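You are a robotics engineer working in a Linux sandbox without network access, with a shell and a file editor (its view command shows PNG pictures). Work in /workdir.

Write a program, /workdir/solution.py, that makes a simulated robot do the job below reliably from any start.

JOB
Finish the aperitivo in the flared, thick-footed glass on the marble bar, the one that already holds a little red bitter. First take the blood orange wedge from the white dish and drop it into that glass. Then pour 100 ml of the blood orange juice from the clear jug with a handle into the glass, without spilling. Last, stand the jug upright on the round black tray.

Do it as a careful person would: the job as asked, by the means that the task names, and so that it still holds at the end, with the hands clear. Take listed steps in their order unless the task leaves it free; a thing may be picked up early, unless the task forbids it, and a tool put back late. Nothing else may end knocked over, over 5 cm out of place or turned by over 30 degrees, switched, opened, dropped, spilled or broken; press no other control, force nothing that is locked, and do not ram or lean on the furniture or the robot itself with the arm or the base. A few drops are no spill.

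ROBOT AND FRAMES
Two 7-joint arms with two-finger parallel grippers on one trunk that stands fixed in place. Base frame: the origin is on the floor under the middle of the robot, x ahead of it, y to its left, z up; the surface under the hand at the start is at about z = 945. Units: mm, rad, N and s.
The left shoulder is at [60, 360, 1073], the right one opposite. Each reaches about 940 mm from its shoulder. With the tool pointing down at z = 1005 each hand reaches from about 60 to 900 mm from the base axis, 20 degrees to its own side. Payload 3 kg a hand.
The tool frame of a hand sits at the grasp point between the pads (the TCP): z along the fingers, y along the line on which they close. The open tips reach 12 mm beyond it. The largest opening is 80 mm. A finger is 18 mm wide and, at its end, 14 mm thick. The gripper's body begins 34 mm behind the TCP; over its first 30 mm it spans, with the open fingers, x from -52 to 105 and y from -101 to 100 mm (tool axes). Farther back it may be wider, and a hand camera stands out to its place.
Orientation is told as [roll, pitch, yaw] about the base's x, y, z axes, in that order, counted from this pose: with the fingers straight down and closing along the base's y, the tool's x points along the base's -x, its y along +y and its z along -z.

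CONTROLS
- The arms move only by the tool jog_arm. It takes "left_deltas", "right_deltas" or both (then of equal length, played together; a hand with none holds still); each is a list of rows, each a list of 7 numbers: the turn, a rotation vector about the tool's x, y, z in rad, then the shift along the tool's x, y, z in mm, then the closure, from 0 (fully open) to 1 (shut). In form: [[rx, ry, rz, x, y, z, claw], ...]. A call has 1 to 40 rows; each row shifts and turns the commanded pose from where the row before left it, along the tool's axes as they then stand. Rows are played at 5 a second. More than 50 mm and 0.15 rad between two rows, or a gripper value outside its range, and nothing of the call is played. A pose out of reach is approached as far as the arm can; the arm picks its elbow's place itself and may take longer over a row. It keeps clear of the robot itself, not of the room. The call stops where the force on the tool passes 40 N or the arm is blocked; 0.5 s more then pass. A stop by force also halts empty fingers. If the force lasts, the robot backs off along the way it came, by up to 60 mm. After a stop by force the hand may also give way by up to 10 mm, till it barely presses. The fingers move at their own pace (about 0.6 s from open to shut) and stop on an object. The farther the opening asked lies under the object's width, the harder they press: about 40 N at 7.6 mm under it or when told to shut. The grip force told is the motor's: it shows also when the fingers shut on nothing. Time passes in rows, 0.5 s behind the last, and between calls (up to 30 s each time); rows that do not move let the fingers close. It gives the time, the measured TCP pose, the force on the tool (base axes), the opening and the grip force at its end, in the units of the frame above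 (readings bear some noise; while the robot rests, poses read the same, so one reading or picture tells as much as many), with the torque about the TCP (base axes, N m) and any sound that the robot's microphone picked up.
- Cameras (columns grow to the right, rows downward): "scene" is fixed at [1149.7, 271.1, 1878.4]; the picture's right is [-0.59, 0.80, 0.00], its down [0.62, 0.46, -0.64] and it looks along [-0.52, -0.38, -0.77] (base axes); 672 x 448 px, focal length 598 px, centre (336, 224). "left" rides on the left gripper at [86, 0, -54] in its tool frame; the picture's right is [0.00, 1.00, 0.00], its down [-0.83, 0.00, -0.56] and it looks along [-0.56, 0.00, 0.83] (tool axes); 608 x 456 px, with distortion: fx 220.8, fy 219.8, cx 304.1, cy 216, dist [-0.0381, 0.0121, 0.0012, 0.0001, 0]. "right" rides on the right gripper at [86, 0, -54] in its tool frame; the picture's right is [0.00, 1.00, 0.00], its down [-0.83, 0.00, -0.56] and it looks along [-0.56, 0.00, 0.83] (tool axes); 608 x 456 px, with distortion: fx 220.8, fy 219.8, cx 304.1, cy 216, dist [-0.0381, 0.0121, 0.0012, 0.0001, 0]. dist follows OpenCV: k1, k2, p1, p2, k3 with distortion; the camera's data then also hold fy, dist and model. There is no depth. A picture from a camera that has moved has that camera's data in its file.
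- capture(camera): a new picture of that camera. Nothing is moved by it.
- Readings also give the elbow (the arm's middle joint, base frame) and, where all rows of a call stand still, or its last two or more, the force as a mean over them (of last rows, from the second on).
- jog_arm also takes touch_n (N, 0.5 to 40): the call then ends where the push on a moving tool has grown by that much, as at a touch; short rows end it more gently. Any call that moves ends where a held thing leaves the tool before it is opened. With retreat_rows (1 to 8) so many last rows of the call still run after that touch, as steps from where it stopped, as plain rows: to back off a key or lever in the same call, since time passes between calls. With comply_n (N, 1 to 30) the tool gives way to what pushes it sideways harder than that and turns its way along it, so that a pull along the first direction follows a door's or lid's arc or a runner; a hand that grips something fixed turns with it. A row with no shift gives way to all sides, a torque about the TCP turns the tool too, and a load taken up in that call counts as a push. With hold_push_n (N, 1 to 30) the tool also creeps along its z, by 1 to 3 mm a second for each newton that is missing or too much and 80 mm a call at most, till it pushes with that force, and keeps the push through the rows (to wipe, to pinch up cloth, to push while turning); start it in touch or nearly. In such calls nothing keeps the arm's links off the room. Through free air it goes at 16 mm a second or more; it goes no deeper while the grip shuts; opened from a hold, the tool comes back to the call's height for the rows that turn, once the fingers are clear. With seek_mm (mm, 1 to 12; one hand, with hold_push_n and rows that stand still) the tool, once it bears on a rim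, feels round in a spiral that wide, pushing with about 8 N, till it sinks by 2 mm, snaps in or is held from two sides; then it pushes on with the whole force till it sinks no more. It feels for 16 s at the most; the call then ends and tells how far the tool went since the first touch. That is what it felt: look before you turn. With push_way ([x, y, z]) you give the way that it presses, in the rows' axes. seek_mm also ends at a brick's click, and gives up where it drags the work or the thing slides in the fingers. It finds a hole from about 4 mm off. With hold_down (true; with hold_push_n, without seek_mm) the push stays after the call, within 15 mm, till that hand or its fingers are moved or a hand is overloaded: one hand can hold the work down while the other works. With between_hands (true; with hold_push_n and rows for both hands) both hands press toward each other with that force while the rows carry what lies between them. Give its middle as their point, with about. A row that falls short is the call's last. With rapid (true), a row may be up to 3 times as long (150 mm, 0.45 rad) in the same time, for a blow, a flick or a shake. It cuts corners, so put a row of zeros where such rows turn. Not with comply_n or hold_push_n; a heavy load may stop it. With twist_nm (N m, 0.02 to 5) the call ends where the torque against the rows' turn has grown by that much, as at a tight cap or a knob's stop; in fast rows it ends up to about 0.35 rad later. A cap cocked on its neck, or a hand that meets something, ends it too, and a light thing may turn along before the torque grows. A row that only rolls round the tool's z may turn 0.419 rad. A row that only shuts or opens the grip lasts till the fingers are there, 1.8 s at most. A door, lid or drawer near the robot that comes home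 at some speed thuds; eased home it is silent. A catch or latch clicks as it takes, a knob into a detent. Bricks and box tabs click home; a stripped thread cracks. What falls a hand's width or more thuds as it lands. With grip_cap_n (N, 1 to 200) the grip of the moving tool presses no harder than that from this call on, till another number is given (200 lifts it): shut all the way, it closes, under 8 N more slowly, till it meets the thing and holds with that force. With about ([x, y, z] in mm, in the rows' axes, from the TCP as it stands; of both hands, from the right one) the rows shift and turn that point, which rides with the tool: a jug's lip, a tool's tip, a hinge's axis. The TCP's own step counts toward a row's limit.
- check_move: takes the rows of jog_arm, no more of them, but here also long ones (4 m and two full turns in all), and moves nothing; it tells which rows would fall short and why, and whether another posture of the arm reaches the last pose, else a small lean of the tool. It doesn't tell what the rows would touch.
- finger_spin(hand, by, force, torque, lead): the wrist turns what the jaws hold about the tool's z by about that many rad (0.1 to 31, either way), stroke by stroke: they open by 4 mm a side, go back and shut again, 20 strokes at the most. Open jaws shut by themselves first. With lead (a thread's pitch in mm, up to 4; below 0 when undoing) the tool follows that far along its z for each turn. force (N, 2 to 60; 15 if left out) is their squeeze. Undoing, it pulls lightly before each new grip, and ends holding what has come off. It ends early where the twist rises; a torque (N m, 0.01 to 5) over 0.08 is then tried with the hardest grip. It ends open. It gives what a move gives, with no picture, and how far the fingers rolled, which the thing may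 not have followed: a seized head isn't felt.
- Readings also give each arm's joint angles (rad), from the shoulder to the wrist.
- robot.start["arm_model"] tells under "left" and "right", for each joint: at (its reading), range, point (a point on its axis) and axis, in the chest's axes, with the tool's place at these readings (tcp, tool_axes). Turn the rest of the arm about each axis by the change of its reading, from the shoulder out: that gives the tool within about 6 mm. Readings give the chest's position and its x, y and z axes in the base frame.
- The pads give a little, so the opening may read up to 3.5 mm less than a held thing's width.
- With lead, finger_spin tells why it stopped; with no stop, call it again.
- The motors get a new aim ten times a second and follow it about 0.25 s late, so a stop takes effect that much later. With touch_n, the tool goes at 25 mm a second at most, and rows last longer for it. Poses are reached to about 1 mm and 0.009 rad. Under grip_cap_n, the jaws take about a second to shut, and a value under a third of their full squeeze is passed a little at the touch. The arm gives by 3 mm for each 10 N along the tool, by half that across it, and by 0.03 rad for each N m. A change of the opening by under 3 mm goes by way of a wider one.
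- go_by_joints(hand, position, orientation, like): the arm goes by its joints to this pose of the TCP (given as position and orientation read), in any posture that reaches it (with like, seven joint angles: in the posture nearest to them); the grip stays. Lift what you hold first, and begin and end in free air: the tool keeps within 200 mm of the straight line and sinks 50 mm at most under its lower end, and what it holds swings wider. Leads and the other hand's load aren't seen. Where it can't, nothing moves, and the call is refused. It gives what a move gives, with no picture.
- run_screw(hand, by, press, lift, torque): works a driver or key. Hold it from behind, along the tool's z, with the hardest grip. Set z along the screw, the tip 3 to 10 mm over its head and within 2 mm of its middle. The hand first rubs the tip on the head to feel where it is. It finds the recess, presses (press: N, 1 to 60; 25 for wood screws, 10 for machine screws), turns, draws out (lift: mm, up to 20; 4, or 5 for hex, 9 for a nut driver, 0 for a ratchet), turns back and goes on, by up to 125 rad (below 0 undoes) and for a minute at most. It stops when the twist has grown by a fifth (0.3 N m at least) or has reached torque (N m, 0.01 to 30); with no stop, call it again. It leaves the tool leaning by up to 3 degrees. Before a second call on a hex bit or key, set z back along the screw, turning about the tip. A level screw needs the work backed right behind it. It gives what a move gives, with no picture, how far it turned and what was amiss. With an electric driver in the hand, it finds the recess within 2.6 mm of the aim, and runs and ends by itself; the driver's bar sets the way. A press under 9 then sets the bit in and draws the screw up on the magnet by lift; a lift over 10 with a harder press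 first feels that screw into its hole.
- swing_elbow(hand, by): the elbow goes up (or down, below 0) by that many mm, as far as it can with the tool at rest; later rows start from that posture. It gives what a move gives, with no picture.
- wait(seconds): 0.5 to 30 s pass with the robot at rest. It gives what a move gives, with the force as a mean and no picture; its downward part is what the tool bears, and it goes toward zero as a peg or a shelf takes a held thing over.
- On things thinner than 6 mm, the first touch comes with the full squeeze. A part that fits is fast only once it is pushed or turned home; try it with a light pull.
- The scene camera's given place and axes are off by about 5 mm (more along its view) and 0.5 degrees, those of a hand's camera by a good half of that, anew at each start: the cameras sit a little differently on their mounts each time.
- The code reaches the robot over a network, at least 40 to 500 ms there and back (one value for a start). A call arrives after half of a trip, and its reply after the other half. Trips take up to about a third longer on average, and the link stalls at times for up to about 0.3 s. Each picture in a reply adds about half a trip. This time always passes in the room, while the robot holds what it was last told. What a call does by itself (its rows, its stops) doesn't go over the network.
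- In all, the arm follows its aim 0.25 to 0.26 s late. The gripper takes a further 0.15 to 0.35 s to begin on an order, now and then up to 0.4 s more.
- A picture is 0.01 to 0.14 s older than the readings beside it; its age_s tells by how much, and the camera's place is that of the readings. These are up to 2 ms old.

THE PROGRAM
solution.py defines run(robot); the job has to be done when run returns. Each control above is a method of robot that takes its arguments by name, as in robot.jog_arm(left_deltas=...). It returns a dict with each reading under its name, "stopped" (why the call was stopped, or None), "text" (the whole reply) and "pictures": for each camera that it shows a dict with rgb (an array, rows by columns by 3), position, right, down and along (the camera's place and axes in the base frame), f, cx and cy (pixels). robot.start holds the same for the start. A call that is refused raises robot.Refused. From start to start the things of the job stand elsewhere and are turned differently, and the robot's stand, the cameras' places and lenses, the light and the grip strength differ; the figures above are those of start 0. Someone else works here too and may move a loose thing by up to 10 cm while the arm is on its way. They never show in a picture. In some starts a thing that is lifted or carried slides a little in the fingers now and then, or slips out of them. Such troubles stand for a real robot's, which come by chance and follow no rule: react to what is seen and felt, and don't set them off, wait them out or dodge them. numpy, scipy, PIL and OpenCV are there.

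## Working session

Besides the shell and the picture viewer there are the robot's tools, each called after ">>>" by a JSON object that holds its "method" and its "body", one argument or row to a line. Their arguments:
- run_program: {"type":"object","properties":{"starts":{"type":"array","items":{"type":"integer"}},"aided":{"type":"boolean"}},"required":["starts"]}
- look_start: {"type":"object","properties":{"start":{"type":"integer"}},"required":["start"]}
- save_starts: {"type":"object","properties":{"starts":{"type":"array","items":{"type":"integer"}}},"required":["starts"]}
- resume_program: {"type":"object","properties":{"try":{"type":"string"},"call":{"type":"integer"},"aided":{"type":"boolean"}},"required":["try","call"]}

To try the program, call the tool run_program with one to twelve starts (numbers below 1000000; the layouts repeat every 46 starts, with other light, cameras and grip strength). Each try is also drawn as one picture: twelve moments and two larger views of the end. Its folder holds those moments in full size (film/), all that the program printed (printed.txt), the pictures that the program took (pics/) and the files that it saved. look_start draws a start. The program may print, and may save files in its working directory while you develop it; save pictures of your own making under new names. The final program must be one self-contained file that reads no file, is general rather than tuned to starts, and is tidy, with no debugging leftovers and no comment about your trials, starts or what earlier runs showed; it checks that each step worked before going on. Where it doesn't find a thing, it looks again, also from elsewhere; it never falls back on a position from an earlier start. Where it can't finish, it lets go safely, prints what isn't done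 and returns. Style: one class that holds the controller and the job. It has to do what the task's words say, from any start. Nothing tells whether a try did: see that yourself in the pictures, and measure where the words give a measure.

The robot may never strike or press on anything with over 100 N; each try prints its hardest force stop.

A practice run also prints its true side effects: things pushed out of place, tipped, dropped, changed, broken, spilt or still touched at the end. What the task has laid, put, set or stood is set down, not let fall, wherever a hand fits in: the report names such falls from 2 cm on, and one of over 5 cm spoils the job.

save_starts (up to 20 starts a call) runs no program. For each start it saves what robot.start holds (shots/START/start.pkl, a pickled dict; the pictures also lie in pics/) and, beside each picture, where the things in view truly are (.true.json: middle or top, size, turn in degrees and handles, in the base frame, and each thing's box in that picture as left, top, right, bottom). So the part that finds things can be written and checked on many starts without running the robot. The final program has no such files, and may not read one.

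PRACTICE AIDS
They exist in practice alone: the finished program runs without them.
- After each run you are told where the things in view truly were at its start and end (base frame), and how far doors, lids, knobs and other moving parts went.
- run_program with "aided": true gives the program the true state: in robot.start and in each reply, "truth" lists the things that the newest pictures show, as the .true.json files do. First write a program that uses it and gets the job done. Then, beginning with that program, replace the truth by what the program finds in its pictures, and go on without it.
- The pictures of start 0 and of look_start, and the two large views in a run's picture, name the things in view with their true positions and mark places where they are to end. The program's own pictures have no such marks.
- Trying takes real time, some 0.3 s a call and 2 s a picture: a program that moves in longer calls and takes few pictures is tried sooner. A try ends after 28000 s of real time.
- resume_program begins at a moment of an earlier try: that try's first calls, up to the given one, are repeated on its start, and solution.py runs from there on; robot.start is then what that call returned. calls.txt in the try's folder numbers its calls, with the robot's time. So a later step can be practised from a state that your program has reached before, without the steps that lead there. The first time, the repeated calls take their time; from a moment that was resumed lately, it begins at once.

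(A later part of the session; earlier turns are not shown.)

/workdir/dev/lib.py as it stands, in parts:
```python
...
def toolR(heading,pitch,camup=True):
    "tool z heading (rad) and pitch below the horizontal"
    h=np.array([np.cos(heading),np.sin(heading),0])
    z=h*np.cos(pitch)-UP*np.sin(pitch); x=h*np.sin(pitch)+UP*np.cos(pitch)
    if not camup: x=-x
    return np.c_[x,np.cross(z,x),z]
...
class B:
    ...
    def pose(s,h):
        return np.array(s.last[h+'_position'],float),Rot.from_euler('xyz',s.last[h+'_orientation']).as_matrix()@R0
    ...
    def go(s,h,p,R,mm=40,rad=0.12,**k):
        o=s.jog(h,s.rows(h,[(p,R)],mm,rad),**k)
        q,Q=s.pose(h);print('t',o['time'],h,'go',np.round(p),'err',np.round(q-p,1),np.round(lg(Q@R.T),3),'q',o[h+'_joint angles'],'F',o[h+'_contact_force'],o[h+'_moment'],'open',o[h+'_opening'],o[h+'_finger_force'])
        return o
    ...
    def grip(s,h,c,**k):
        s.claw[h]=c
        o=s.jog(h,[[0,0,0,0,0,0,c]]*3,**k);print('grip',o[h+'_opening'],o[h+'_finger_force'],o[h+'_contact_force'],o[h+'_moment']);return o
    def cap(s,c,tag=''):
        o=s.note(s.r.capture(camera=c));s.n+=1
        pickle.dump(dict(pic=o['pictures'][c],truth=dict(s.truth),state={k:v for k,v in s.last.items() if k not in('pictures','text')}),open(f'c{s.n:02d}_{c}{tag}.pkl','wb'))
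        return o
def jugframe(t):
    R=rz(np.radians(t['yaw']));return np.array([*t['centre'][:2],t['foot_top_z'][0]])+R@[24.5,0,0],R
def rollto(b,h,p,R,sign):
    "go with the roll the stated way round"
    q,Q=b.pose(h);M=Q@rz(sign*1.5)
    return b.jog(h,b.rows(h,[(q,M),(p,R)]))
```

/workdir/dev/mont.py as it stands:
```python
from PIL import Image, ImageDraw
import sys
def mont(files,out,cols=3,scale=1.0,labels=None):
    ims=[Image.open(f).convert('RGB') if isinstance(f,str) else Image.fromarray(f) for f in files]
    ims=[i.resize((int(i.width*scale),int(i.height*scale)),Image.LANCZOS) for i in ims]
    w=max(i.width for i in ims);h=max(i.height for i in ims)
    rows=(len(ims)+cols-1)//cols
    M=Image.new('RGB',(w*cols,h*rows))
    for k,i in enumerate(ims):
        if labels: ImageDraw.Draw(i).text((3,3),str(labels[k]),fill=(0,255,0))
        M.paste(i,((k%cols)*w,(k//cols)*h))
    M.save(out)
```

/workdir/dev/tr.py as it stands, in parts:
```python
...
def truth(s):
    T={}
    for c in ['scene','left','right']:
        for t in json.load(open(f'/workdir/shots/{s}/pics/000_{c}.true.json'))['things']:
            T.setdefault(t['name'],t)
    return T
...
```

>>> {"method": "run_program", "body": {
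  "starts": [1,2,3,4,5,6,7,8,9,10,11,12],
  "aided": true
}}

```text
start 1: the program ran to its end; ended at 7 s after 3 calls; force stops 0; side effects: none; picture: runs/008_start1/film.png
truly, at the start (base frame, mm): blood orange wedge middle [627.0, 265.0, 966.0], turned -90.0 degrees; rocks glass middle [888.0, 21.0, 1014.0], turned -118.0 degrees; juice jug middle [473.0, 82.0, 1020.0], turned 58.0 degrees; round tray middle [563.0, -376.0, 957.0], turned 93.0 degrees; garnish dish middle [610.0, 265.0, 957.0], turned -90.0 degrees; jigger middle [530.0, 465.0, 986.0], turned -90.0 degrees
truly, at the end (base frame, mm): blood orange wedge middle [627.0, 265.0, 966.0], turned -90.0 degrees; rocks glass middle [888.0, 21.0, 1014.0], turned -118.0 degrees; juice jug middle [473.0, 82.0, 1020.0], turned 58.0 degrees; round tray middle [563.0, -376.0, 957.0], turned 93.0 degrees; garnish dish middle [610.0, 265.0, 957.0], turned -90.0 degrees; jigger middle [530.0, 465.0, 986.0], turned -90.0 degrees
GRIP 22.3 25.0

start 2: the program ran to its end; ended at 5 s after 3 calls; force stops 0; side effects: none; picture: runs/008_start2/film.png
truly, at the start (base frame, mm): blood orange wedge middle [677.0, 346.0, 966.0], turned -90.0 degrees; rocks glass middle [938.0, 71.0, 1014.0], turned -118.0 degrees; juice jug middle [606.0, 79.0, 1020.0], turned 50.0 degrees; round tray middle [553.0, -372.0, 957.0], turned -110.0 degrees; garnish dish middle [660.0, 346.0, 957.0], turned -90.0 degrees; jigger middle [580.0, 546.0, 986.0], turned -90.0 degrees
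truly, at the end (base frame, mm): blood orange wedge middle [677.0, 346.0, 966.0], turned -90.0 degrees; rocks glass middle [938.0, 71.0, 1014.0], turned -118.0 degrees; juice jug middle [606.0, 79.0, 1020.0], turned 50.0 degrees; round tray middle [553.0, -372.0, 957.0], turned -110.0 degrees; garnish dish middle [660.0, 346.0, 957.0], turned -90.0 degrees; jigger middle [580.0, 546.0, 986.0], turned -90.0 degrees
GRIP 17.8 18.2

start 3: the program ran to its end; ended at 6 s after 3 calls; force stops 0; side effects: none; picture: runs/008_start3/film.png
truly, at the start (base frame, mm): blood orange wedge middle [626.0, 84.0, 966.0], turned -90.0 degrees; rocks glass middle [888.0, -29.0, 1014.0], turned -118.0 degrees; juice jug middle [780.0, -202.0, 1020.0], turned 88.0 degrees; round tray middle [542.0, -528.0, 957.0], turned -120.0 degrees; jigger middle [530.0, 284.0, 986.0], turned -90.0 degrees
truly, at the end (base frame, mm): blood orange wedge middle [626.0, 84.0, 966.0], turned -90.0 degrees; rocks glass middle [888.0, -29.0, 1014.0], turned -118.0 degrees; juice jug middle [780.0, -202.0, 1020.0], turned 88.0 degrees; round tray middle [542.0, -528.0, 957.0], turned -120.0 degrees; jigger middle [530.0, 284.0, 986.0], turned -90.0 degrees
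GRIP 26.2 26.2

start 4: the program ran to its end; ended at 6 s after 3 calls; force stops 0; side effects: none; picture: runs/008_start4/film.png
truly, at the start (base frame, mm): blood orange wedge middle [488.0, 260.0, 966.0], turned -90.0 degrees; rocks glass middle [888.0, 71.0, 1014.0], turned -118.0 degrees; juice jug middle [713.0, 74.0, 1020.0], turned -90.0 degrees; round tray middle [621.0, -300.0, 957.0], turned 14.0 degrees; garnish dish middle [472.0, 260.0, 957.0], turned -90.0 degrees; jigger middle [392.0, 460.0, 986.0], turned -90.0 degrees
truly, at the end (base frame, mm): blood orange wedge middle [488.0, 260.0, 966.0], turned -90.0 degrees; rocks glass middle [888.0, 71.0, 1014.0], turned -118.0 degrees; juice jug middle [713.0, 74.0, 1020.0], turned -90.0 degrees; round tray middle [621.0, -300.0, 957.0], turned 14.0 degrees; garnish dish middle [472.0, 260.0, 957.0], turned -90.0 degrees; jigger middle [392.0, 460.0, 986.0], turned -90.0 degrees
GRIP 26.0 26.2

start 5: the program ran to its end; ended at 5 s after 3 calls; force stops 0; side effects: none; picture: runs/008_start5/film.png
truly, at the start (base frame, mm): blood orange wedge middle [627.0, 327.0, 966.0], turned -90.0 degrees; rocks glass middle [888.0, 21.0, 1014.0], turned -118.0 degrees; juice jug middle [631.0, 124.0, 1020.0], turned 106.0 degrees; round tray middle [551.0, -206.0, 957.0], turned 153.0 degrees; garnish dish middle [610.0, 327.0, 957.0], turned -90.0 degrees
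truly, at the end (base frame, mm): blood orange wedge middle [627.0, 327.0, 966.0], turned -90.0 degrees; rocks glass middle [888.0, 21.0, 1014.0], turned -118.0 degrees; juice jug middle [631.0, 124.0, 1020.0], turned 106.0 degrees; round tray middle [551.0, -206.0, 957.0], turned 153.0 degrees; garnish dish middle [610.0, 327.0, 957.0], turned -90.0 degrees
GRIP 18.1 17.8

start 6: the program ran to its end; ended at 6 s after 3 calls; force stops 0; side effects: none; picture: runs/008_start6/film.png
truly, at the start (base frame, mm): blood orange wedge middle [668.0, 210.0, 966.0], turned -90.0 degrees; rocks glass middle [888.0, 21.0, 1014.0], turned -118.0 degrees; juice jug middle [661.0, -79.0, 1020.0], turned -105.0 degrees; round tray middle [477.0, -423.0, 957.0], turned -130.0 degrees; garnish dish middle [652.0, 210.0, 957.0], turned -90.0 degrees; jigger middle [572.0, 410.0, 986.0], turned -90.0 degrees
truly, at the end (base frame, mm): blood orange wedge middle [668.0, 210.0, 966.0], turned -90.0 degrees; rocks glass middle [888.0, 21.0, 1014.0], turned -118.0 degrees; juice jug middle [661.0, -79.0, 1020.0], turned -105.0 degrees; round tray middle [477.0, -423.0, 957.0], turned -130.0 degrees; garnish dish middle [652.0, 210.0, 957.0], turned -90.0 degrees; jigger middle [572.0, 410.0, 986.0], turned -90.0 degrees
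GRIP 19.5 19.8

start 7: the program ran to its end; ended at 6 s after 3 calls; force stops 0; side effects: none; picture: runs/008_start7/film.png
truly, at the start (base frame, mm): blood orange wedge middle [577.0, 220.0, 966.0], turned -90.0 degrees; rocks glass middle [838.0, -29.0, 1014.0], turned -118.0 degrees; juice jug middle [679.0, 0.0, 1020.0], turned -141.0 degrees; round tray middle [497.0, -434.0, 957.0], turned -89.0 degrees; garnish dish middle [560.0, 220.0, 957.0], turned -90.0 degrees; jigger middle [480.0, 420.0, 986.0], turned -90.0 degrees
truly, at the end (base frame, mm): blood orange wedge middle [577.0, 220.0, 966.0], turned -90.0 degrees; rocks glass middle [838.0, -29.0, 1014.0], turned -118.0 degrees; juice jug middle [679.0, 0.0, 1020.0], turned -141.0 degrees; round tray middle [497.0, -434.0, 957.0], turned -89.0 degrees; garnish dish middle [560.0, 220.0, 957.0], turned -90.0 degrees; jigger middle [480.0, 420.0, 986.0], turned -90.0 degrees
GRIP 22.5 22.5

start 8: the program ran to its end; ended at 5 s after 3 calls; force stops 0; side effects: none; picture: runs/008_start8/film.png
truly, at the start (base frame, mm): blood orange wedge middle [474.0, 210.0, 966.0], turned -90.0 degrees; rocks glass middle [888.0, 21.0, 1014.0], turned -118.0 degrees; juice jug middle [664.0, -20.0, 1020.0], turned 78.0 degrees; round tray middle [483.0, -294.0, 957.0], turned 0.0 degrees; garnish dish middle [457.0, 210.0, 957.0], turned -90.0 degrees
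truly, at the end (base frame, mm): blood orange wedge middle [474.0, 210.0, 966.0], turned -90.0 degrees; rocks glass middle [888.0, 21.0, 1014.0], turned -118.0 degrees; juice jug middle [664.0, -20.0, 1020.0], turned 78.0 degrees; round tray middle [483.0, -294.0, 957.0], turned 0.0 degrees; garnish dish middle [457.0, 210.0, 957.0], turned -90.0 degrees
GRIP 30.1 30.2

start 9: the program ran to its end; ended at 6 s after 3 calls; force stops 0; side effects: none; picture: runs/008_start9/film.png
truly, at the start (base frame, mm): blood orange wedge middle [626.0, 445.0, 966.0], turned -90.0 degrees; rocks glass middle [888.0, 71.0, 1014.0], turned -118.0 degrees; juice jug middle [555.0, 242.0, 1020.0], turned 120.0 degrees; round tray middle [607.0, -109.0, 957.0], turned 92.0 degrees
truly, at the end (base frame, mm): blood orange wedge middle [626.0, 445.0, 966.0], turned -90.0 degrees; rocks glass middle [888.0, 71.0, 1014.0], turned -118.0 degrees; juice jug middle [555.0, 242.0, 1020.0], turned 120.0 degrees; round tray middle [607.0, -109.0, 957.0], turned 92.0 degrees
GRIP 21.7 17.7

start 10: the program ran to its end; ended at 6 s after 3 calls; force stops 0; side effects: none; picture: runs/008_start10/film.png
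truly, at the start (base frame, mm): blood orange wedge middle [486.0, 210.0, 966.0], turned -90.0 degrees; rocks glass middle [888.0, 21.0, 1014.0], turned -118.0 degrees; juice jug middle [627.0, -31.0, 1020.0], turned -22.0 degrees; round tray middle [490.0, -309.0, 957.0], turned -175.0 degrees; garnish dish middle [470.0, 210.0, 957.0], turned -90.0 degrees; jigger middle [390.0, 410.0, 986.0], turned -90.0 degrees
truly, at the end (base frame, mm): blood orange wedge middle [486.0, 210.0, 966.0], turned -90.0 degrees; rocks glass middle [888.0, 21.0, 1014.0], turned -118.0 degrees; juice jug middle [627.0, -31.0, 1020.0], turned -22.0 degrees; round tray middle [490.0, -309.0, 957.0], turned -175.0 degrees; garnish dish middle [470.0, 210.0, 957.0], turned -90.0 degrees; jigger middle [390.0, 410.0, 986.0], turned -90.0 degrees
GRIP 31.1 26.3

start 11: the program ran to its end; ended at 6 s after 3 calls; force stops 0; side effects: none; picture: runs/008_start11/film.png
truly, at the start (base frame, mm): blood orange wedge middle [626.0, 361.0, 966.0], turned -90.0 degrees; rocks glass middle [888.0, 71.0, 1014.0], turned -118.0 degrees; juice jug middle [702.0, 83.0, 1020.0], turned 50.0 degrees; round tray middle [498.0, -337.0, 957.0], turned -171.0 degrees
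truly, at the end (base frame, mm): blood orange wedge middle [626.0, 361.0, 966.0], turned -90.0 degrees; rocks glass middle [888.0, 71.0, 1014.0], turned -118.0 degrees; juice jug middle [702.0, 83.0, 1020.0], turned 50.0 degrees; round tray middle [498.0, -337.0, 957.0], turned -171.0 degrees
GRIP 29.6 29.4

start 12: the program ran to its end; ended at 6 s after 3 calls; force stops 0; side effects: none; picture: runs/008_start12/film.png
truly, at the start (base frame, mm): blood orange wedge middle [626.0, 293.0, 966.0], turned -90.0 degrees; rocks glass middle [888.0, 21.0, 1014.0], turned -118.0 degrees; juice jug middle [505.0, 75.0, 1020.0], turned 68.0 degrees; round tray middle [479.0, -436.0, 957.0], turned 138.0 degrees; garnish dish middle [610.0, 293.0, 957.0], turned -90.0 degrees
truly, at the end (base frame, mm): blood orange wedge middle [626.0, 293.0, 966.0], turned -90.0 degrees; rocks glass middle [888.0, 21.0, 1014.0], turned -118.0 degrees; juice jug middle [505.0, 75.0, 1020.0], turned 68.0 degrees; round tray middle [479.0, -436.0, 957.0], turned 138.0 degrees; garnish dish middle [610.0, 293.0, 957.0], turned -90.0 degrees
GRIP 17.0 17.1
```

```bash
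cd /workdir/dev; cat > e6.py <<'E'
def run(robot):
    b=B(robot)
    p,R=b.pose('left');b.go('left',[450,400,1350],R)
    h='right'
    def tj(tag):
        b.cap('scene',tag);t=b.truth['juice jug'];print('   JUG',tag,t['centre'],t['yaw'],t['tilt'])
    t=b.truth['juice jug'];c,J=jugframe(t);hd=np.radians(t['yaw'])
    R=toolR(hd,np.radians(90),False);g=c+J@[0,43.5,140];pre=g+[0,0,50]
    b.claw[h]=.5
    b.go(h,pre,R);b.go(h,g,R,mm=15,touch_n=8);b.grip(h,1);b.grip(h,1,grip_cap_n=200)
    b.go(h,g+[0,0,20],R,mm=8)
    o=robot.wait(seconds=20);print('mean',o[h+'_mean force'],o[h+'_moment'],o[h+'_finger_force'])
    tj('lift')
    b.go(h,g,R,mm=3,touch_n=15);b.grip(h,.5);b.go(h,pre,R,mm=15)
E
cat lib.py e6.py > ../solution.py
```

```text
(no output)
```

>>> {"method": "run_program", "body": {
  "starts": [12,2,1],
  "aided": true
}}

```text
start 12: the program ran to its end; ended at 38 s after 11 calls; force stops 0; side effects: none; picture: runs/009_start12/film.png
truly, at the start (base frame, mm): blood orange wedge middle [626.0, 293.0, 966.0], turned -90.0 degrees; rocks glass middle [888.0, 21.0, 1014.0], turned -118.0 degrees; juice jug middle [505.0, 75.0, 1020.0], turned 68.0 degrees; round tray middle [479.0, -436.0, 957.0], turned 138.0 degrees; garnish dish middle [610.0, 293.0, 957.0], turned -90.0 degrees
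truly, at the end (base frame, mm): blood orange wedge middle [626.0, 293.0, 966.0], turned -90.0 degrees; rocks glass middle [888.0, 21.0, 1014.0], turned -118.0 degrees; juice jug middle [505.0, 76.0, 1020.0], turned 70.0 degrees; round tray middle [479.0, -436.0, 957.0], turned 138.0 degrees; garnish dish middle [610.0, 293.0, 957.0], turned -90.0 degrees; jigger middle [530.0, 493.0, 986.0], turned -90.0 degrees
t 1.8 left go [ 450  400 1350] err [-1.6  0.1  1.1] [-0.003  0.    -0.002] q [0.075, -0.429, -0.124, 1.778, -0.051, 1.789, -0.051] F [0.4, 0.3, -0.2] [0.05, 0.01, -0.03] open 80.1 0.1
t 4.4 right go [ 474.  114. 1135.] err [-0.2  0.3 -0.1] [-0.001  0.004  0.007] q [0.44, 0.244, 0.469, 1.613, -0.11, 1.312, -0.269] F [-0.3, -0.3, 0.2] [0.02, 0.03, 0.0] open 39.8 0.1
t 7.0 right go [ 474.  114. 1085.] err [-0.2  0.5 -0.4] [ 0.003 -0.006 -0.006] q [0.44, 0.26, 0.463, 1.724, -0.126, 1.182, -0.246] F [-0.1, -0.6, -0.1] [0.0, -0.01, 0.04] open 39.8 0.0
grip 3.4 21.9 [-2.0, 0.1, 0.6] [-0.08, -0.17, -0.02]
grip 3.4 22.7 [-2.0, 0.6, 0.6] [-0.05, -0.2, -0.01]
t 11.6 right go [ 474.  114. 1105.] err [0.6 0.8 0.5] [0.001 0.01  0.002] q [0.438, 0.258, 0.464, 1.67, -0.112, 1.246, -0.264] F [-0.5, -0.6, -8.5] [0.18, 0.31, 0.02] open 3.7 21.8
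mean [-0.07, -0.02, -8.44] [0.17, 0.31, -0.04] 22.3
   JUG lift [505.0, 76.0, 1038.0] 70.0 3
t 34.4 right go [ 474.  114. 1085.] err [-0.1 -0.   1.2] [-0.001 -0.007  0.002] q [0.44, 0.258, 0.463, 1.723, -0.129, 1.185, -0.251] F [-1.2, 0.9, -4.5] [0.1, 0.23, -0.04] open 3.7 21.7
grip 39.8 0.0 [-0.4, -0.1, 0.1] [0.0, 0.02, -0.01]
t 37.8 right go [ 474.  114. 1135.] err [ 1.2  0.9 -1.5] [0.003 0.003 0.001] q [0.44, 0.246, 0.466, 1.616, -0.11, 1.306, -0.265] F [-0.6, -0.4, -0.2] [0.0, 0.0, -0.02] open 39.8 0.1

start 2: the program ran to its end; ended at 38 s after 11 calls; force stops 0; side effects: none; picture: runs/009_start2/film.png
truly, at the start (base frame, mm): blood orange wedge middle [677.0, 346.0, 966.0], turned -90.0 degrees; rocks glass middle [938.0, 71.0, 1014.0], turned -118.0 degrees; juice jug middle [606.0, 79.0, 1020.0], turned 50.0 degrees; round tray middle [553.0, -372.0, 957.0], turned -110.0 degrees; garnish dish middle [660.0, 346.0, 957.0], turned -90.0 degrees; jigger middle [580.0, 546.0, 986.0], turned -90.0 degrees
truly, at the end (base frame, mm): blood orange wedge middle [677.0, 346.0, 966.0], turned -90.0 degrees; rocks glass middle [938.0, 71.0, 1014.0], turned -118.0 degrees; juice jug middle [606.0, 81.0, 1020.0], turned 54.0 degrees; round tray middle [553.0, -372.0, 957.0], turned -110.0 degrees; garnish dish middle [660.0, 346.0, 957.0], turned -90.0 degrees; bar mat middle [942.0, 112.0, 951.0], turned -90.0 degrees; jigger middle [580.0, 546.0, 986.0], turned -90.0 degrees
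t 1.4 left go [ 450  400 1350] err [-0.6  0.8 -0.9] [-0.002 -0.002 -0.002] q [-0.061, -0.424, -0.031, 1.785, -0.01, 1.78, -0.094] F [0.3, -0.1, -0.7] [0.02, 0.0, 0.0] open 80.1 0.0
t 4.6 right go [ 588.  126. 1135.] err [ 2.1 -5.5  3.5] [ 0.002  0.001 -0.004] q [0.531, 0.576, 0.316, 1.1, -0.168, 1.487, -0.056] F [0.0, 0.3, -0.1] [0.03, -0.01, 0.01] open 40.0 0.0
t 8.0 right go [ 588.  126. 1085.] err [-1.6  5.6 -3.5] [0.003 0.    0.005] q [0.532, 0.586, 0.316, 1.23, -0.175, 1.349, -0.042] F [0.3, -0.6, -1.7] [0.0, -0.02, 0.04] open 40.0 0.1
grip 4.3 22.7 [1.5, -2.4, -0.1] [-0.24, -0.28, -0.08]
grip 4.3 23.0 [1.5, -1.9, 0.0] [-0.21, -0.26, -0.09]
t 12.1 right go [ 588.  126. 1105.] err [-1.   0.4 -0.4] [0.009 0.014 0.003] q [0.525, 0.578, 0.319, 1.183, -0.159, 1.407, -0.054] F [1.0, 0.4, -9.0] [0.27, 0.24, -0.02] open 4.2 23.1
mean [-0.06, 0.02, -8.44] [0.23, 0.22, 0.03] 23.2
   JUG lift [607.0, 79.0, 1041.0] 55.0 2
t 34.7 right go [ 588.  126. 1085.] err [0.3 0.5 0.8] [-0.001 -0.004 -0.006] q [0.529, 0.576, 0.311, 1.236, -0.176, 1.354, -0.037] F [-0.1, -0.7, -7.8] [0.3, 0.25, 0.0] open 4.2 22.7
grip 39.9 0.0 [0.3, 0.3, 0.4] [-0.01, 0.02, 0.01]
t 37.6 right go [ 588.  126. 1135.] err [-0.4  0.2 -0.5] [-0.001 -0.002  0.001] q [0.543, 0.586, 0.314, 1.093, -0.173, 1.487, -0.052] F [0.2, 0.2, -0.4] [0.02, -0.01, -0.03] open 39.9 0.1

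start 1: the program ran to its end; ended at 40 s after 11 calls; force stops 0; side effects: none; picture: runs/009_start1/film.png
truly, at the start (base frame, mm): blood orange wedge middle [627.0, 265.0, 966.0], turned -90.0 degrees; rocks glass middle [888.0, 21.0, 1014.0], turned -118.0 degrees; juice jug middle [473.0, 82.0, 1020.0], turned 58.0 degrees; round tray middle [563.0, -376.0, 957.0], turned 93.0 degrees; garnish dish middle [610.0, 265.0, 957.0], turned -90.0 degrees; jigger middle [530.0, 465.0, 986.0], turned -90.0 degrees
truly, at the end (base frame, mm): blood orange wedge middle [627.0, 265.0, 966.0], turned -90.0 degrees; rocks glass middle [888.0, 21.0, 1014.0], turned -118.0 degrees; juice jug middle [474.0, 82.0, 1020.0], turned 58.0 degrees; round tray middle [563.0, -376.0, 957.0], turned 93.0 degrees; garnish dish middle [610.0, 265.0, 957.0], turned -90.0 degrees; jigger middle [530.0, 465.0, 986.0], turned -90.0 degrees
t 1.8 left go [ 450  400 1350] err [-1.1  1.8  0.7] [-0.002  0.    -0.002] q [0.119, -0.429, -0.157, 1.777, -0.065, 1.789, -0.04] F [0.9, -0.6, -0.4] [0.0, -0.01, 0.03] open 79.9 0.1
t 4.4 right go [ 449.  126. 1135.] err [ 0.5  0.1 -1.4] [-0.001  0.003 -0.003] q [0.572, 0.213, 0.358, 1.648, -0.075, 1.299, -0.066] F [-0.3, -0.8, 0.0] [0.01, 0.01, -0.01] open 40.1 0.1
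t 7.2 right go [ 449.  126. 1085.] err [ 0.2 -0.8  1.3] [ 0.001  0.002 -0.003] q [0.571, 0.227, 0.356, 1.749, -0.084, 1.182, -0.059] F [-0.3, 0.1, 0.2] [-0.01, -0.03, -0.02] open 40.1 0.0
grip 3.2 32.2 [-2.7, 0.6, 1.4] [-0.17, -0.16, -0.06]
grip 3.2 31.8 [-1.9, 0.2, 1.9] [-0.17, -0.14, -0.07]
t 11.9 right go [ 449.  126. 1105.] err [0.2 0.7 0.5] [ 0.01   0.006 -0.005] q [0.567, 0.216, 0.36, 1.714, -0.068, 1.22, -0.066] F [-0.1, 0.4, -8.6] [0.22, 0.25, -0.01] open 2.7 31.8
mean [-0.01, -0.03, -8.48] [0.21, 0.26, 0.01] 31.7
   JUG lift [473.0, 84.0, 1038.0] 58.0 2
t 35.4 right go [ 449.  126. 1085.] err [ 0.1 -0.1  2. ] [-0.008 -0.014  0.006] q [0.574, 0.227, 0.356, 1.747, -0.103, 1.182, -0.054] F [-1.5, 1.7, -2.4] [0.08, 0.1, 0.03] open 3.1 32.1
grip 40.3 0.1 [-0.6, -0.3, -0.5] [0.01, 0.0, 0.02]
t 39.3 right go [ 449.  126. 1135.] err [-0.1 -1.2 -2.9] [ 0.01   0.002 -0.005] q [0.564, 0.202, 0.361, 1.665, -0.066, 1.281, -0.07] F [0.7, 0.1, -0.3] [0.01, 0.0, -0.01] open 40.3 0.1
```

```bash
cd /workdir/dev; cat > e7.py <<'E'
def run(robot):
    b=B(robot)
    p,R=b.pose('right');b.go('right',[450,-400,1350],R)
    h='left';first=True
    def tj(tag):
        b.cap('scene',tag);t=b.truth['juice jug'];print('   JUG',tag,t['centre'],t['yaw'],t['tilt'],t.get('handles'),t['foot_top_z'])
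    for (z,beta,last) in [(85,80,0),(100,80,0),(106,80,1)]:
        print('==== grasp',z,beta)
        t=b.truth['juice jug'];c,J=jugframe(t);hd=np.radians(t['yaw']-beta)
        R=toolR(hd,0);g=c+J@[-89,0,z];pre=g-R[:,2]*50
        b.claw[h]=.6
        if first: rollto(b,h,pre+[0,0,100],R,1);first=False
        b.go(h,pre,R);b.cap(h,'pre');b.go(h,g-R[:,2]*20,R,mm=15);b.go(h,g,R,mm=3,touch_n=4);tj('touch');b.grip(h,1);b.cap(h,'held');tj('held')
        b.go(h,g+[0,0,50],R,mm=6)
        tj('lift');b.cap(h,'lift')
        if last: break
        b.go(h,g+[0,0,15],R,mm=8);b.go(h,g,R,mm=3,touch_n=15);b.grip(h,.6);b.go(h,pre,R,mm=15);tj('down')
E
cat lib.py e7.py > ../solution.py
```

```text
(no output)
```

>>> {"method": "run_program", "body": {
  "starts": [2],
  "aided": true
}}

```text
start 2: the program ran to its end; ended at 39 s after 45 calls; force stops 0; side effects: none; picture: runs/010_start2/film.png
truly, at the start (base frame, mm): blood orange wedge middle [677.0, 346.0, 966.0], turned -90.0 degrees; rocks glass middle [938.0, 71.0, 1014.0], turned -118.0 degrees; juice jug middle [606.0, 79.0, 1020.0], turned 50.0 degrees; round tray middle [553.0, -372.0, 957.0], turned -110.0 degrees; garnish dish middle [660.0, 346.0, 957.0], turned -90.0 degrees; jigger middle [580.0, 546.0, 986.0], turned -90.0 degrees
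truly, at the end (base frame, mm): blood orange wedge middle [677.0, 346.0, 966.0], turned -90.0 degrees; rocks glass middle [938.0, 71.0, 1014.0], turned -118.0 degrees; juice jug middle [606.0, 79.0, 1020.0], turned 50.0 degrees; round tray middle [553.0, -372.0, 957.0], turned -110.0 degrees; garnish dish middle [660.0, 346.0, 957.0], turned -90.0 degrees; bar mat middle [942.0, 112.0, 951.0], turned -90.0 degrees
, 2.512, -2.854, 0.836, -0.253] F [0.0, 0.9, 0.6] [-0.04, -0.01, -0.02] open 31.9 0.1
t 25.8 left go [ 565.   30. 1045.] err [-28.2   6.5  17.3] [0.004 0.051 0.089] q [1.154, -0.084, -0.511, 2.501, -2.859, 0.84, -0.204] F [0.6, 0.1, 0.7] [0.01, 0.03, 0.0] open 31.9 0.0
   JUG touch [606.0, 79.0, 1020.0] 50.0 0 [[566.0, 31.0, 1027.0]] [945.0, 1095.0]
grip 0.0 18.2 [-0.1, -0.5, 0.2] [0.0, -0.03, 0.0]
   JUG held [606.0, 79.0, 1020.0] 50.0 0 [[566.0, 31.0, 1027.0]] [945.0, 1095.0]
t 28.6 left go [ 565.   30. 1095.] err [-25.2   4.8 -27.5] [0.004 0.051 0.09 ] q [1.152, -0.084, -0.511, 2.487, -2.855, 0.824, -0.209] F [0.3, 0.7, 0.9] [0.0, 0.01, 0.0] open 0.0 18.2
   JUG lift [606.0, 79.0, 1020.0] 50.0 0 [[566.0, 31.0, 1027.0]] [945.0, 1095.0]
t 29.5 left go [ 565.   30. 1060.] err [-23.1   3.3   7.5] [0.006 0.038 0.089] q [1.152, -0.075, -0.511, 2.482, -2.859, 0.836, -0.209] F [0.3, -0.5, 0.5] [-0.01, 0.0, -0.01] open 0.0 18.2
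t 30.5 left go [ 565.   30. 1045.] err [-22.1   1.5  19.7] [0.005 0.042 0.089] q [1.152, -0.063, -0.51, 2.477, -2.857, 0.838, -0.201] F [-0.4, 0.3, 0.5] [0.0, 0.02, -0.02] open 0.0 18.0
grip 32.0 0.1 [0.3, 0.1, -0.1] [0.04, 0.01, -0.01]
t 32.8 left go [ 521.   55. 1045.] err [ 19.8 -22.2  18.7] [0.005 0.042 0.089] q [0.906, -0.059, -0.264, 2.482, -2.857, 0.838, -0.187] F [-0.9, 1.0, -0.4] [-0.02, -0.03, -0.01] open 32.0 0.0
   JUG down [606.0, 79.0, 1020.0] 50.0 0 [[566.0, 31.0, 1027.0]] [945.0, 1095.0]
==== grasp 106 80
t 33.9 left go [ 521.   55. 1051.] err [ 17.4 -21.2  11.6] [0.005 0.042 0.089] q [0.7, -0.063, -0.056, 2.491, -2.857, 0.84, -0.173] F [-0.1, -0.3, 0.7] [0.0, 0.0, 0.02] open 32.0 0.0
t 34.7 left go [ 547.   40. 1051.] err [-8.9 -6.8 10.6] [0.006 0.032 0.091] q [0.501, -0.059, 0.147, 2.492, -2.855, 0.848, -0.166] F [0.7, 1.0, -0.9] [0.0, 0.0, -0.02] open 32.0 0.0
t 35.7 left go [ 565.   30. 1051.] err [-24.7   1.6   9.5] [0.006 0.033 0.088] q [0.162, -0.058, 0.487, 2.485, -2.855, 0.846, -0.148] F [-0.4, -0.5, -0.3] [0.02, -0.02, 0.01] open 32.0 0.0
   JUG touch [606.0, 79.0, 1020.0] 50.0 0 [[566.0, 31.0, 1027.0]] [945.0, 1095.0]
grip 0.0 17.8 [0.0, -0.4, -0.2] [0.0, -0.02, -0.03]
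   JUG held [606.0, 79.0, 1020.0] 50.0 0 [[566.0, 31.0, 1027.0]] [945.0, 1095.0]
t 38.7 left go [ 565.   30. 1101.] err [-22.9  -0.2 -35.4] [0.006 0.032 0.089] q [-0.035, -0.068, 0.684, 2.473, -2.854, 0.827, -0.138] F [-0.1, -0.4, 1.0] [0.0, 0.06, 0.01] open 0.0 17.9
   JUG lift [606.0, 79.0, 1020.0] 50.0 0 [[566.0, 31.0, 1027.0]] [945.0, 1095.0]
```

```bash
cd /workdir; R=$(ls -d runs/*_start2 | tail -1); echo $R; sed -e 's/ q \[[^]]*\]//' $R/printed.txt | cut -c1-150 | head -28; cd dev; python3 -c "
from mont import *
import glob,numpy as np
f=sorted(glob.glob('../$R/pics/0[0-9]*.png'))[3:]
print(len(f))
f=[f[i] for i in (-6,-4,-2,-1)]
mont(f,'a.png',2,1,[x[-13:] for x in f])"
```

```text
runs/010_start2
t 2.0 right go [ 450 -400 1350] err [ 1.3  0.8 -0.3] [0.004 0.    0.   ] F [0.2, -0.1, -1.0] [-0.02, 0.01, 0.02] open 80.0 0.0
==== grasp 85 80
t 11.1 left go [ 521.   55. 1030.] err [ 2.5 12.  81.4] [-0.05   0.073  0.08 ] F [-1.6, 0.1, -0.6] [0.04, 0.02, 0.0] open 31.8 0.0
t 12.0 left go [ 547.   40. 1030.] err [-23.7  23.5  76. ] [-0.041  0.078  0.08 ] F [0.5, -0.2, -0.4] [-0.02, 0.02, 0.03] open 31.8 0.1
t 15.7 left go [ 565.   30. 1030.] err [-33.2  16.9  49.5] [-0.01   0.088  0.08 ] F [-0.4, 0.2, -1.0] [-0.01, 0.0, 0.02] open 31.8 0.2
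   JUG touch [606.0, 79.0, 1020.0] 50.0 0 [[566.0, 31.0, 1027.0]] [945.0, 1095.0]
grip 0.0 17.6 [-0.1, -0.5, 0.0] [-0.01, 0.03, 0.02]
   JUG held [606.0, 79.0, 1020.0] 50.0 0 [[566.0, 31.0, 1027.0]] [945.0, 1095.0]
t 18.3 left go [ 565.   30. 1080.] err [-32.1  15.   -0.5] [-0.002  0.082  0.081] F [-0.5, -0.1, 0.2] [-0.03, -0.03, 0.03] open 0.0 17.8
   JUG lift [606.0, 79.0, 1020.0] 50.0 0 [[566.0, 31.0, 1027.0]] [945.0, 1095.0]
t 19.5 left go [ 565.   30. 1045.] err [-29.5  11.4  30.5] [-0.001  0.075  0.082] F [-0.1, 0.3, 0.7] [-0.04, 0.0, -0.02] open 0.0 18.3
t 20.6 left go [ 565.   30. 1030.] err [-27.8   9.7  39.2] [0.006 0.07  0.088] F [0.4, -0.3, -0.5] [-0.01, -0.01, 0.01] open 0.0 17.9
grip 31.9 0.0 [0.6, 0.1, -0.7] [0.06, -0.01, 0.01]
t 22.9 left go [ 521.   55. 1030.] err [ 13.1 -15.6  36.6] [0.001 0.063 0.089] F [0.4, -0.8, -0.9] [0.01, -0.01, 0.01] open 31.9 0.0
   JUG down [606.0, 79.0, 1020.0] 50.0 0 [[566.0, 31.0, 1027.0]] [945.0, 1095.0]
==== grasp 100 80
t 23.8 left go [ 521.   55. 1045.] err [ 11.6 -15.1  20.4] [0.001 0.063 0.088] F [-0.2, -0.2, 0.3] [0.02, 0.02, 0.0] open 31.9 0.1
t 24.6 left go [ 547.   40. 1045.] err [-14.   -1.3  19.3] [0.001 0.063 0.089] F [0.0, 0.9, 0.6] [-0.04, -0.01, -0.02] open 31.9 0.1
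t 25.8 left go [ 565.   30. 1045.] err [-28.2   6.5  17.3] [0.004 0.051 0.089] F [0.6, 0.1, 0.7] [0.01, 0.03, 0.0] open 31.9 0.0
   JUG touch [606.0, 79.0, 1020.0] 50.0 0 [[566.0, 31.0, 1027.0]] [945.0, 1095.0]
grip 0.0 18.2 [-0.1, -0.5, 0.2] [0.0, -0.03, 0.0]
   JUG held [606.0, 79.0, 1020.0] 50.0 0 [[566.0, 31.0, 1027.0]] [945.0, 1095.0]
t 28.6 left go [ 565.   30. 1095.] err [-25.2   4.8 -27.5] [0.004 0.051 0.09 ] F [0.3, 0.7, 0.9] [0.0, 0.01, 0.0] open 0.0 18.2
   JUG lift [606.0, 79.0, 1020.0] 50.0 0 [[566.0, 31.0, 1027.0]] [945.0, 1095.0]
t 29.5 left go [ 565.   30. 1060.] err [-23.1   3.3   7.5] [0.006 0.038 0.089] F [0.3, -0.5, 0.5] [-0.01, 0.0, -0.01] open 0.0 18.2
t 30.5 left go [ 565.   30. 1045.] err [-22.1   1.5  19.7] [0.005 0.042 0.089] F [-0.4, 0.3, 0.5] [0.0, 0.02, -0.02] open 0.0 18.0
grip 32.0 0.1 [0.3, 0.1, -0.1] [0.04, 0.01, -0.01]
t 32.8 left go [ 521.   55. 1045.] err [ 19.8 -22.2  18.7] [0.005 0.042 0.089] F [-0.9, 1.0, -0.4] [-0.02, -0.03, -0.01] open 32.0 0.0
20
```

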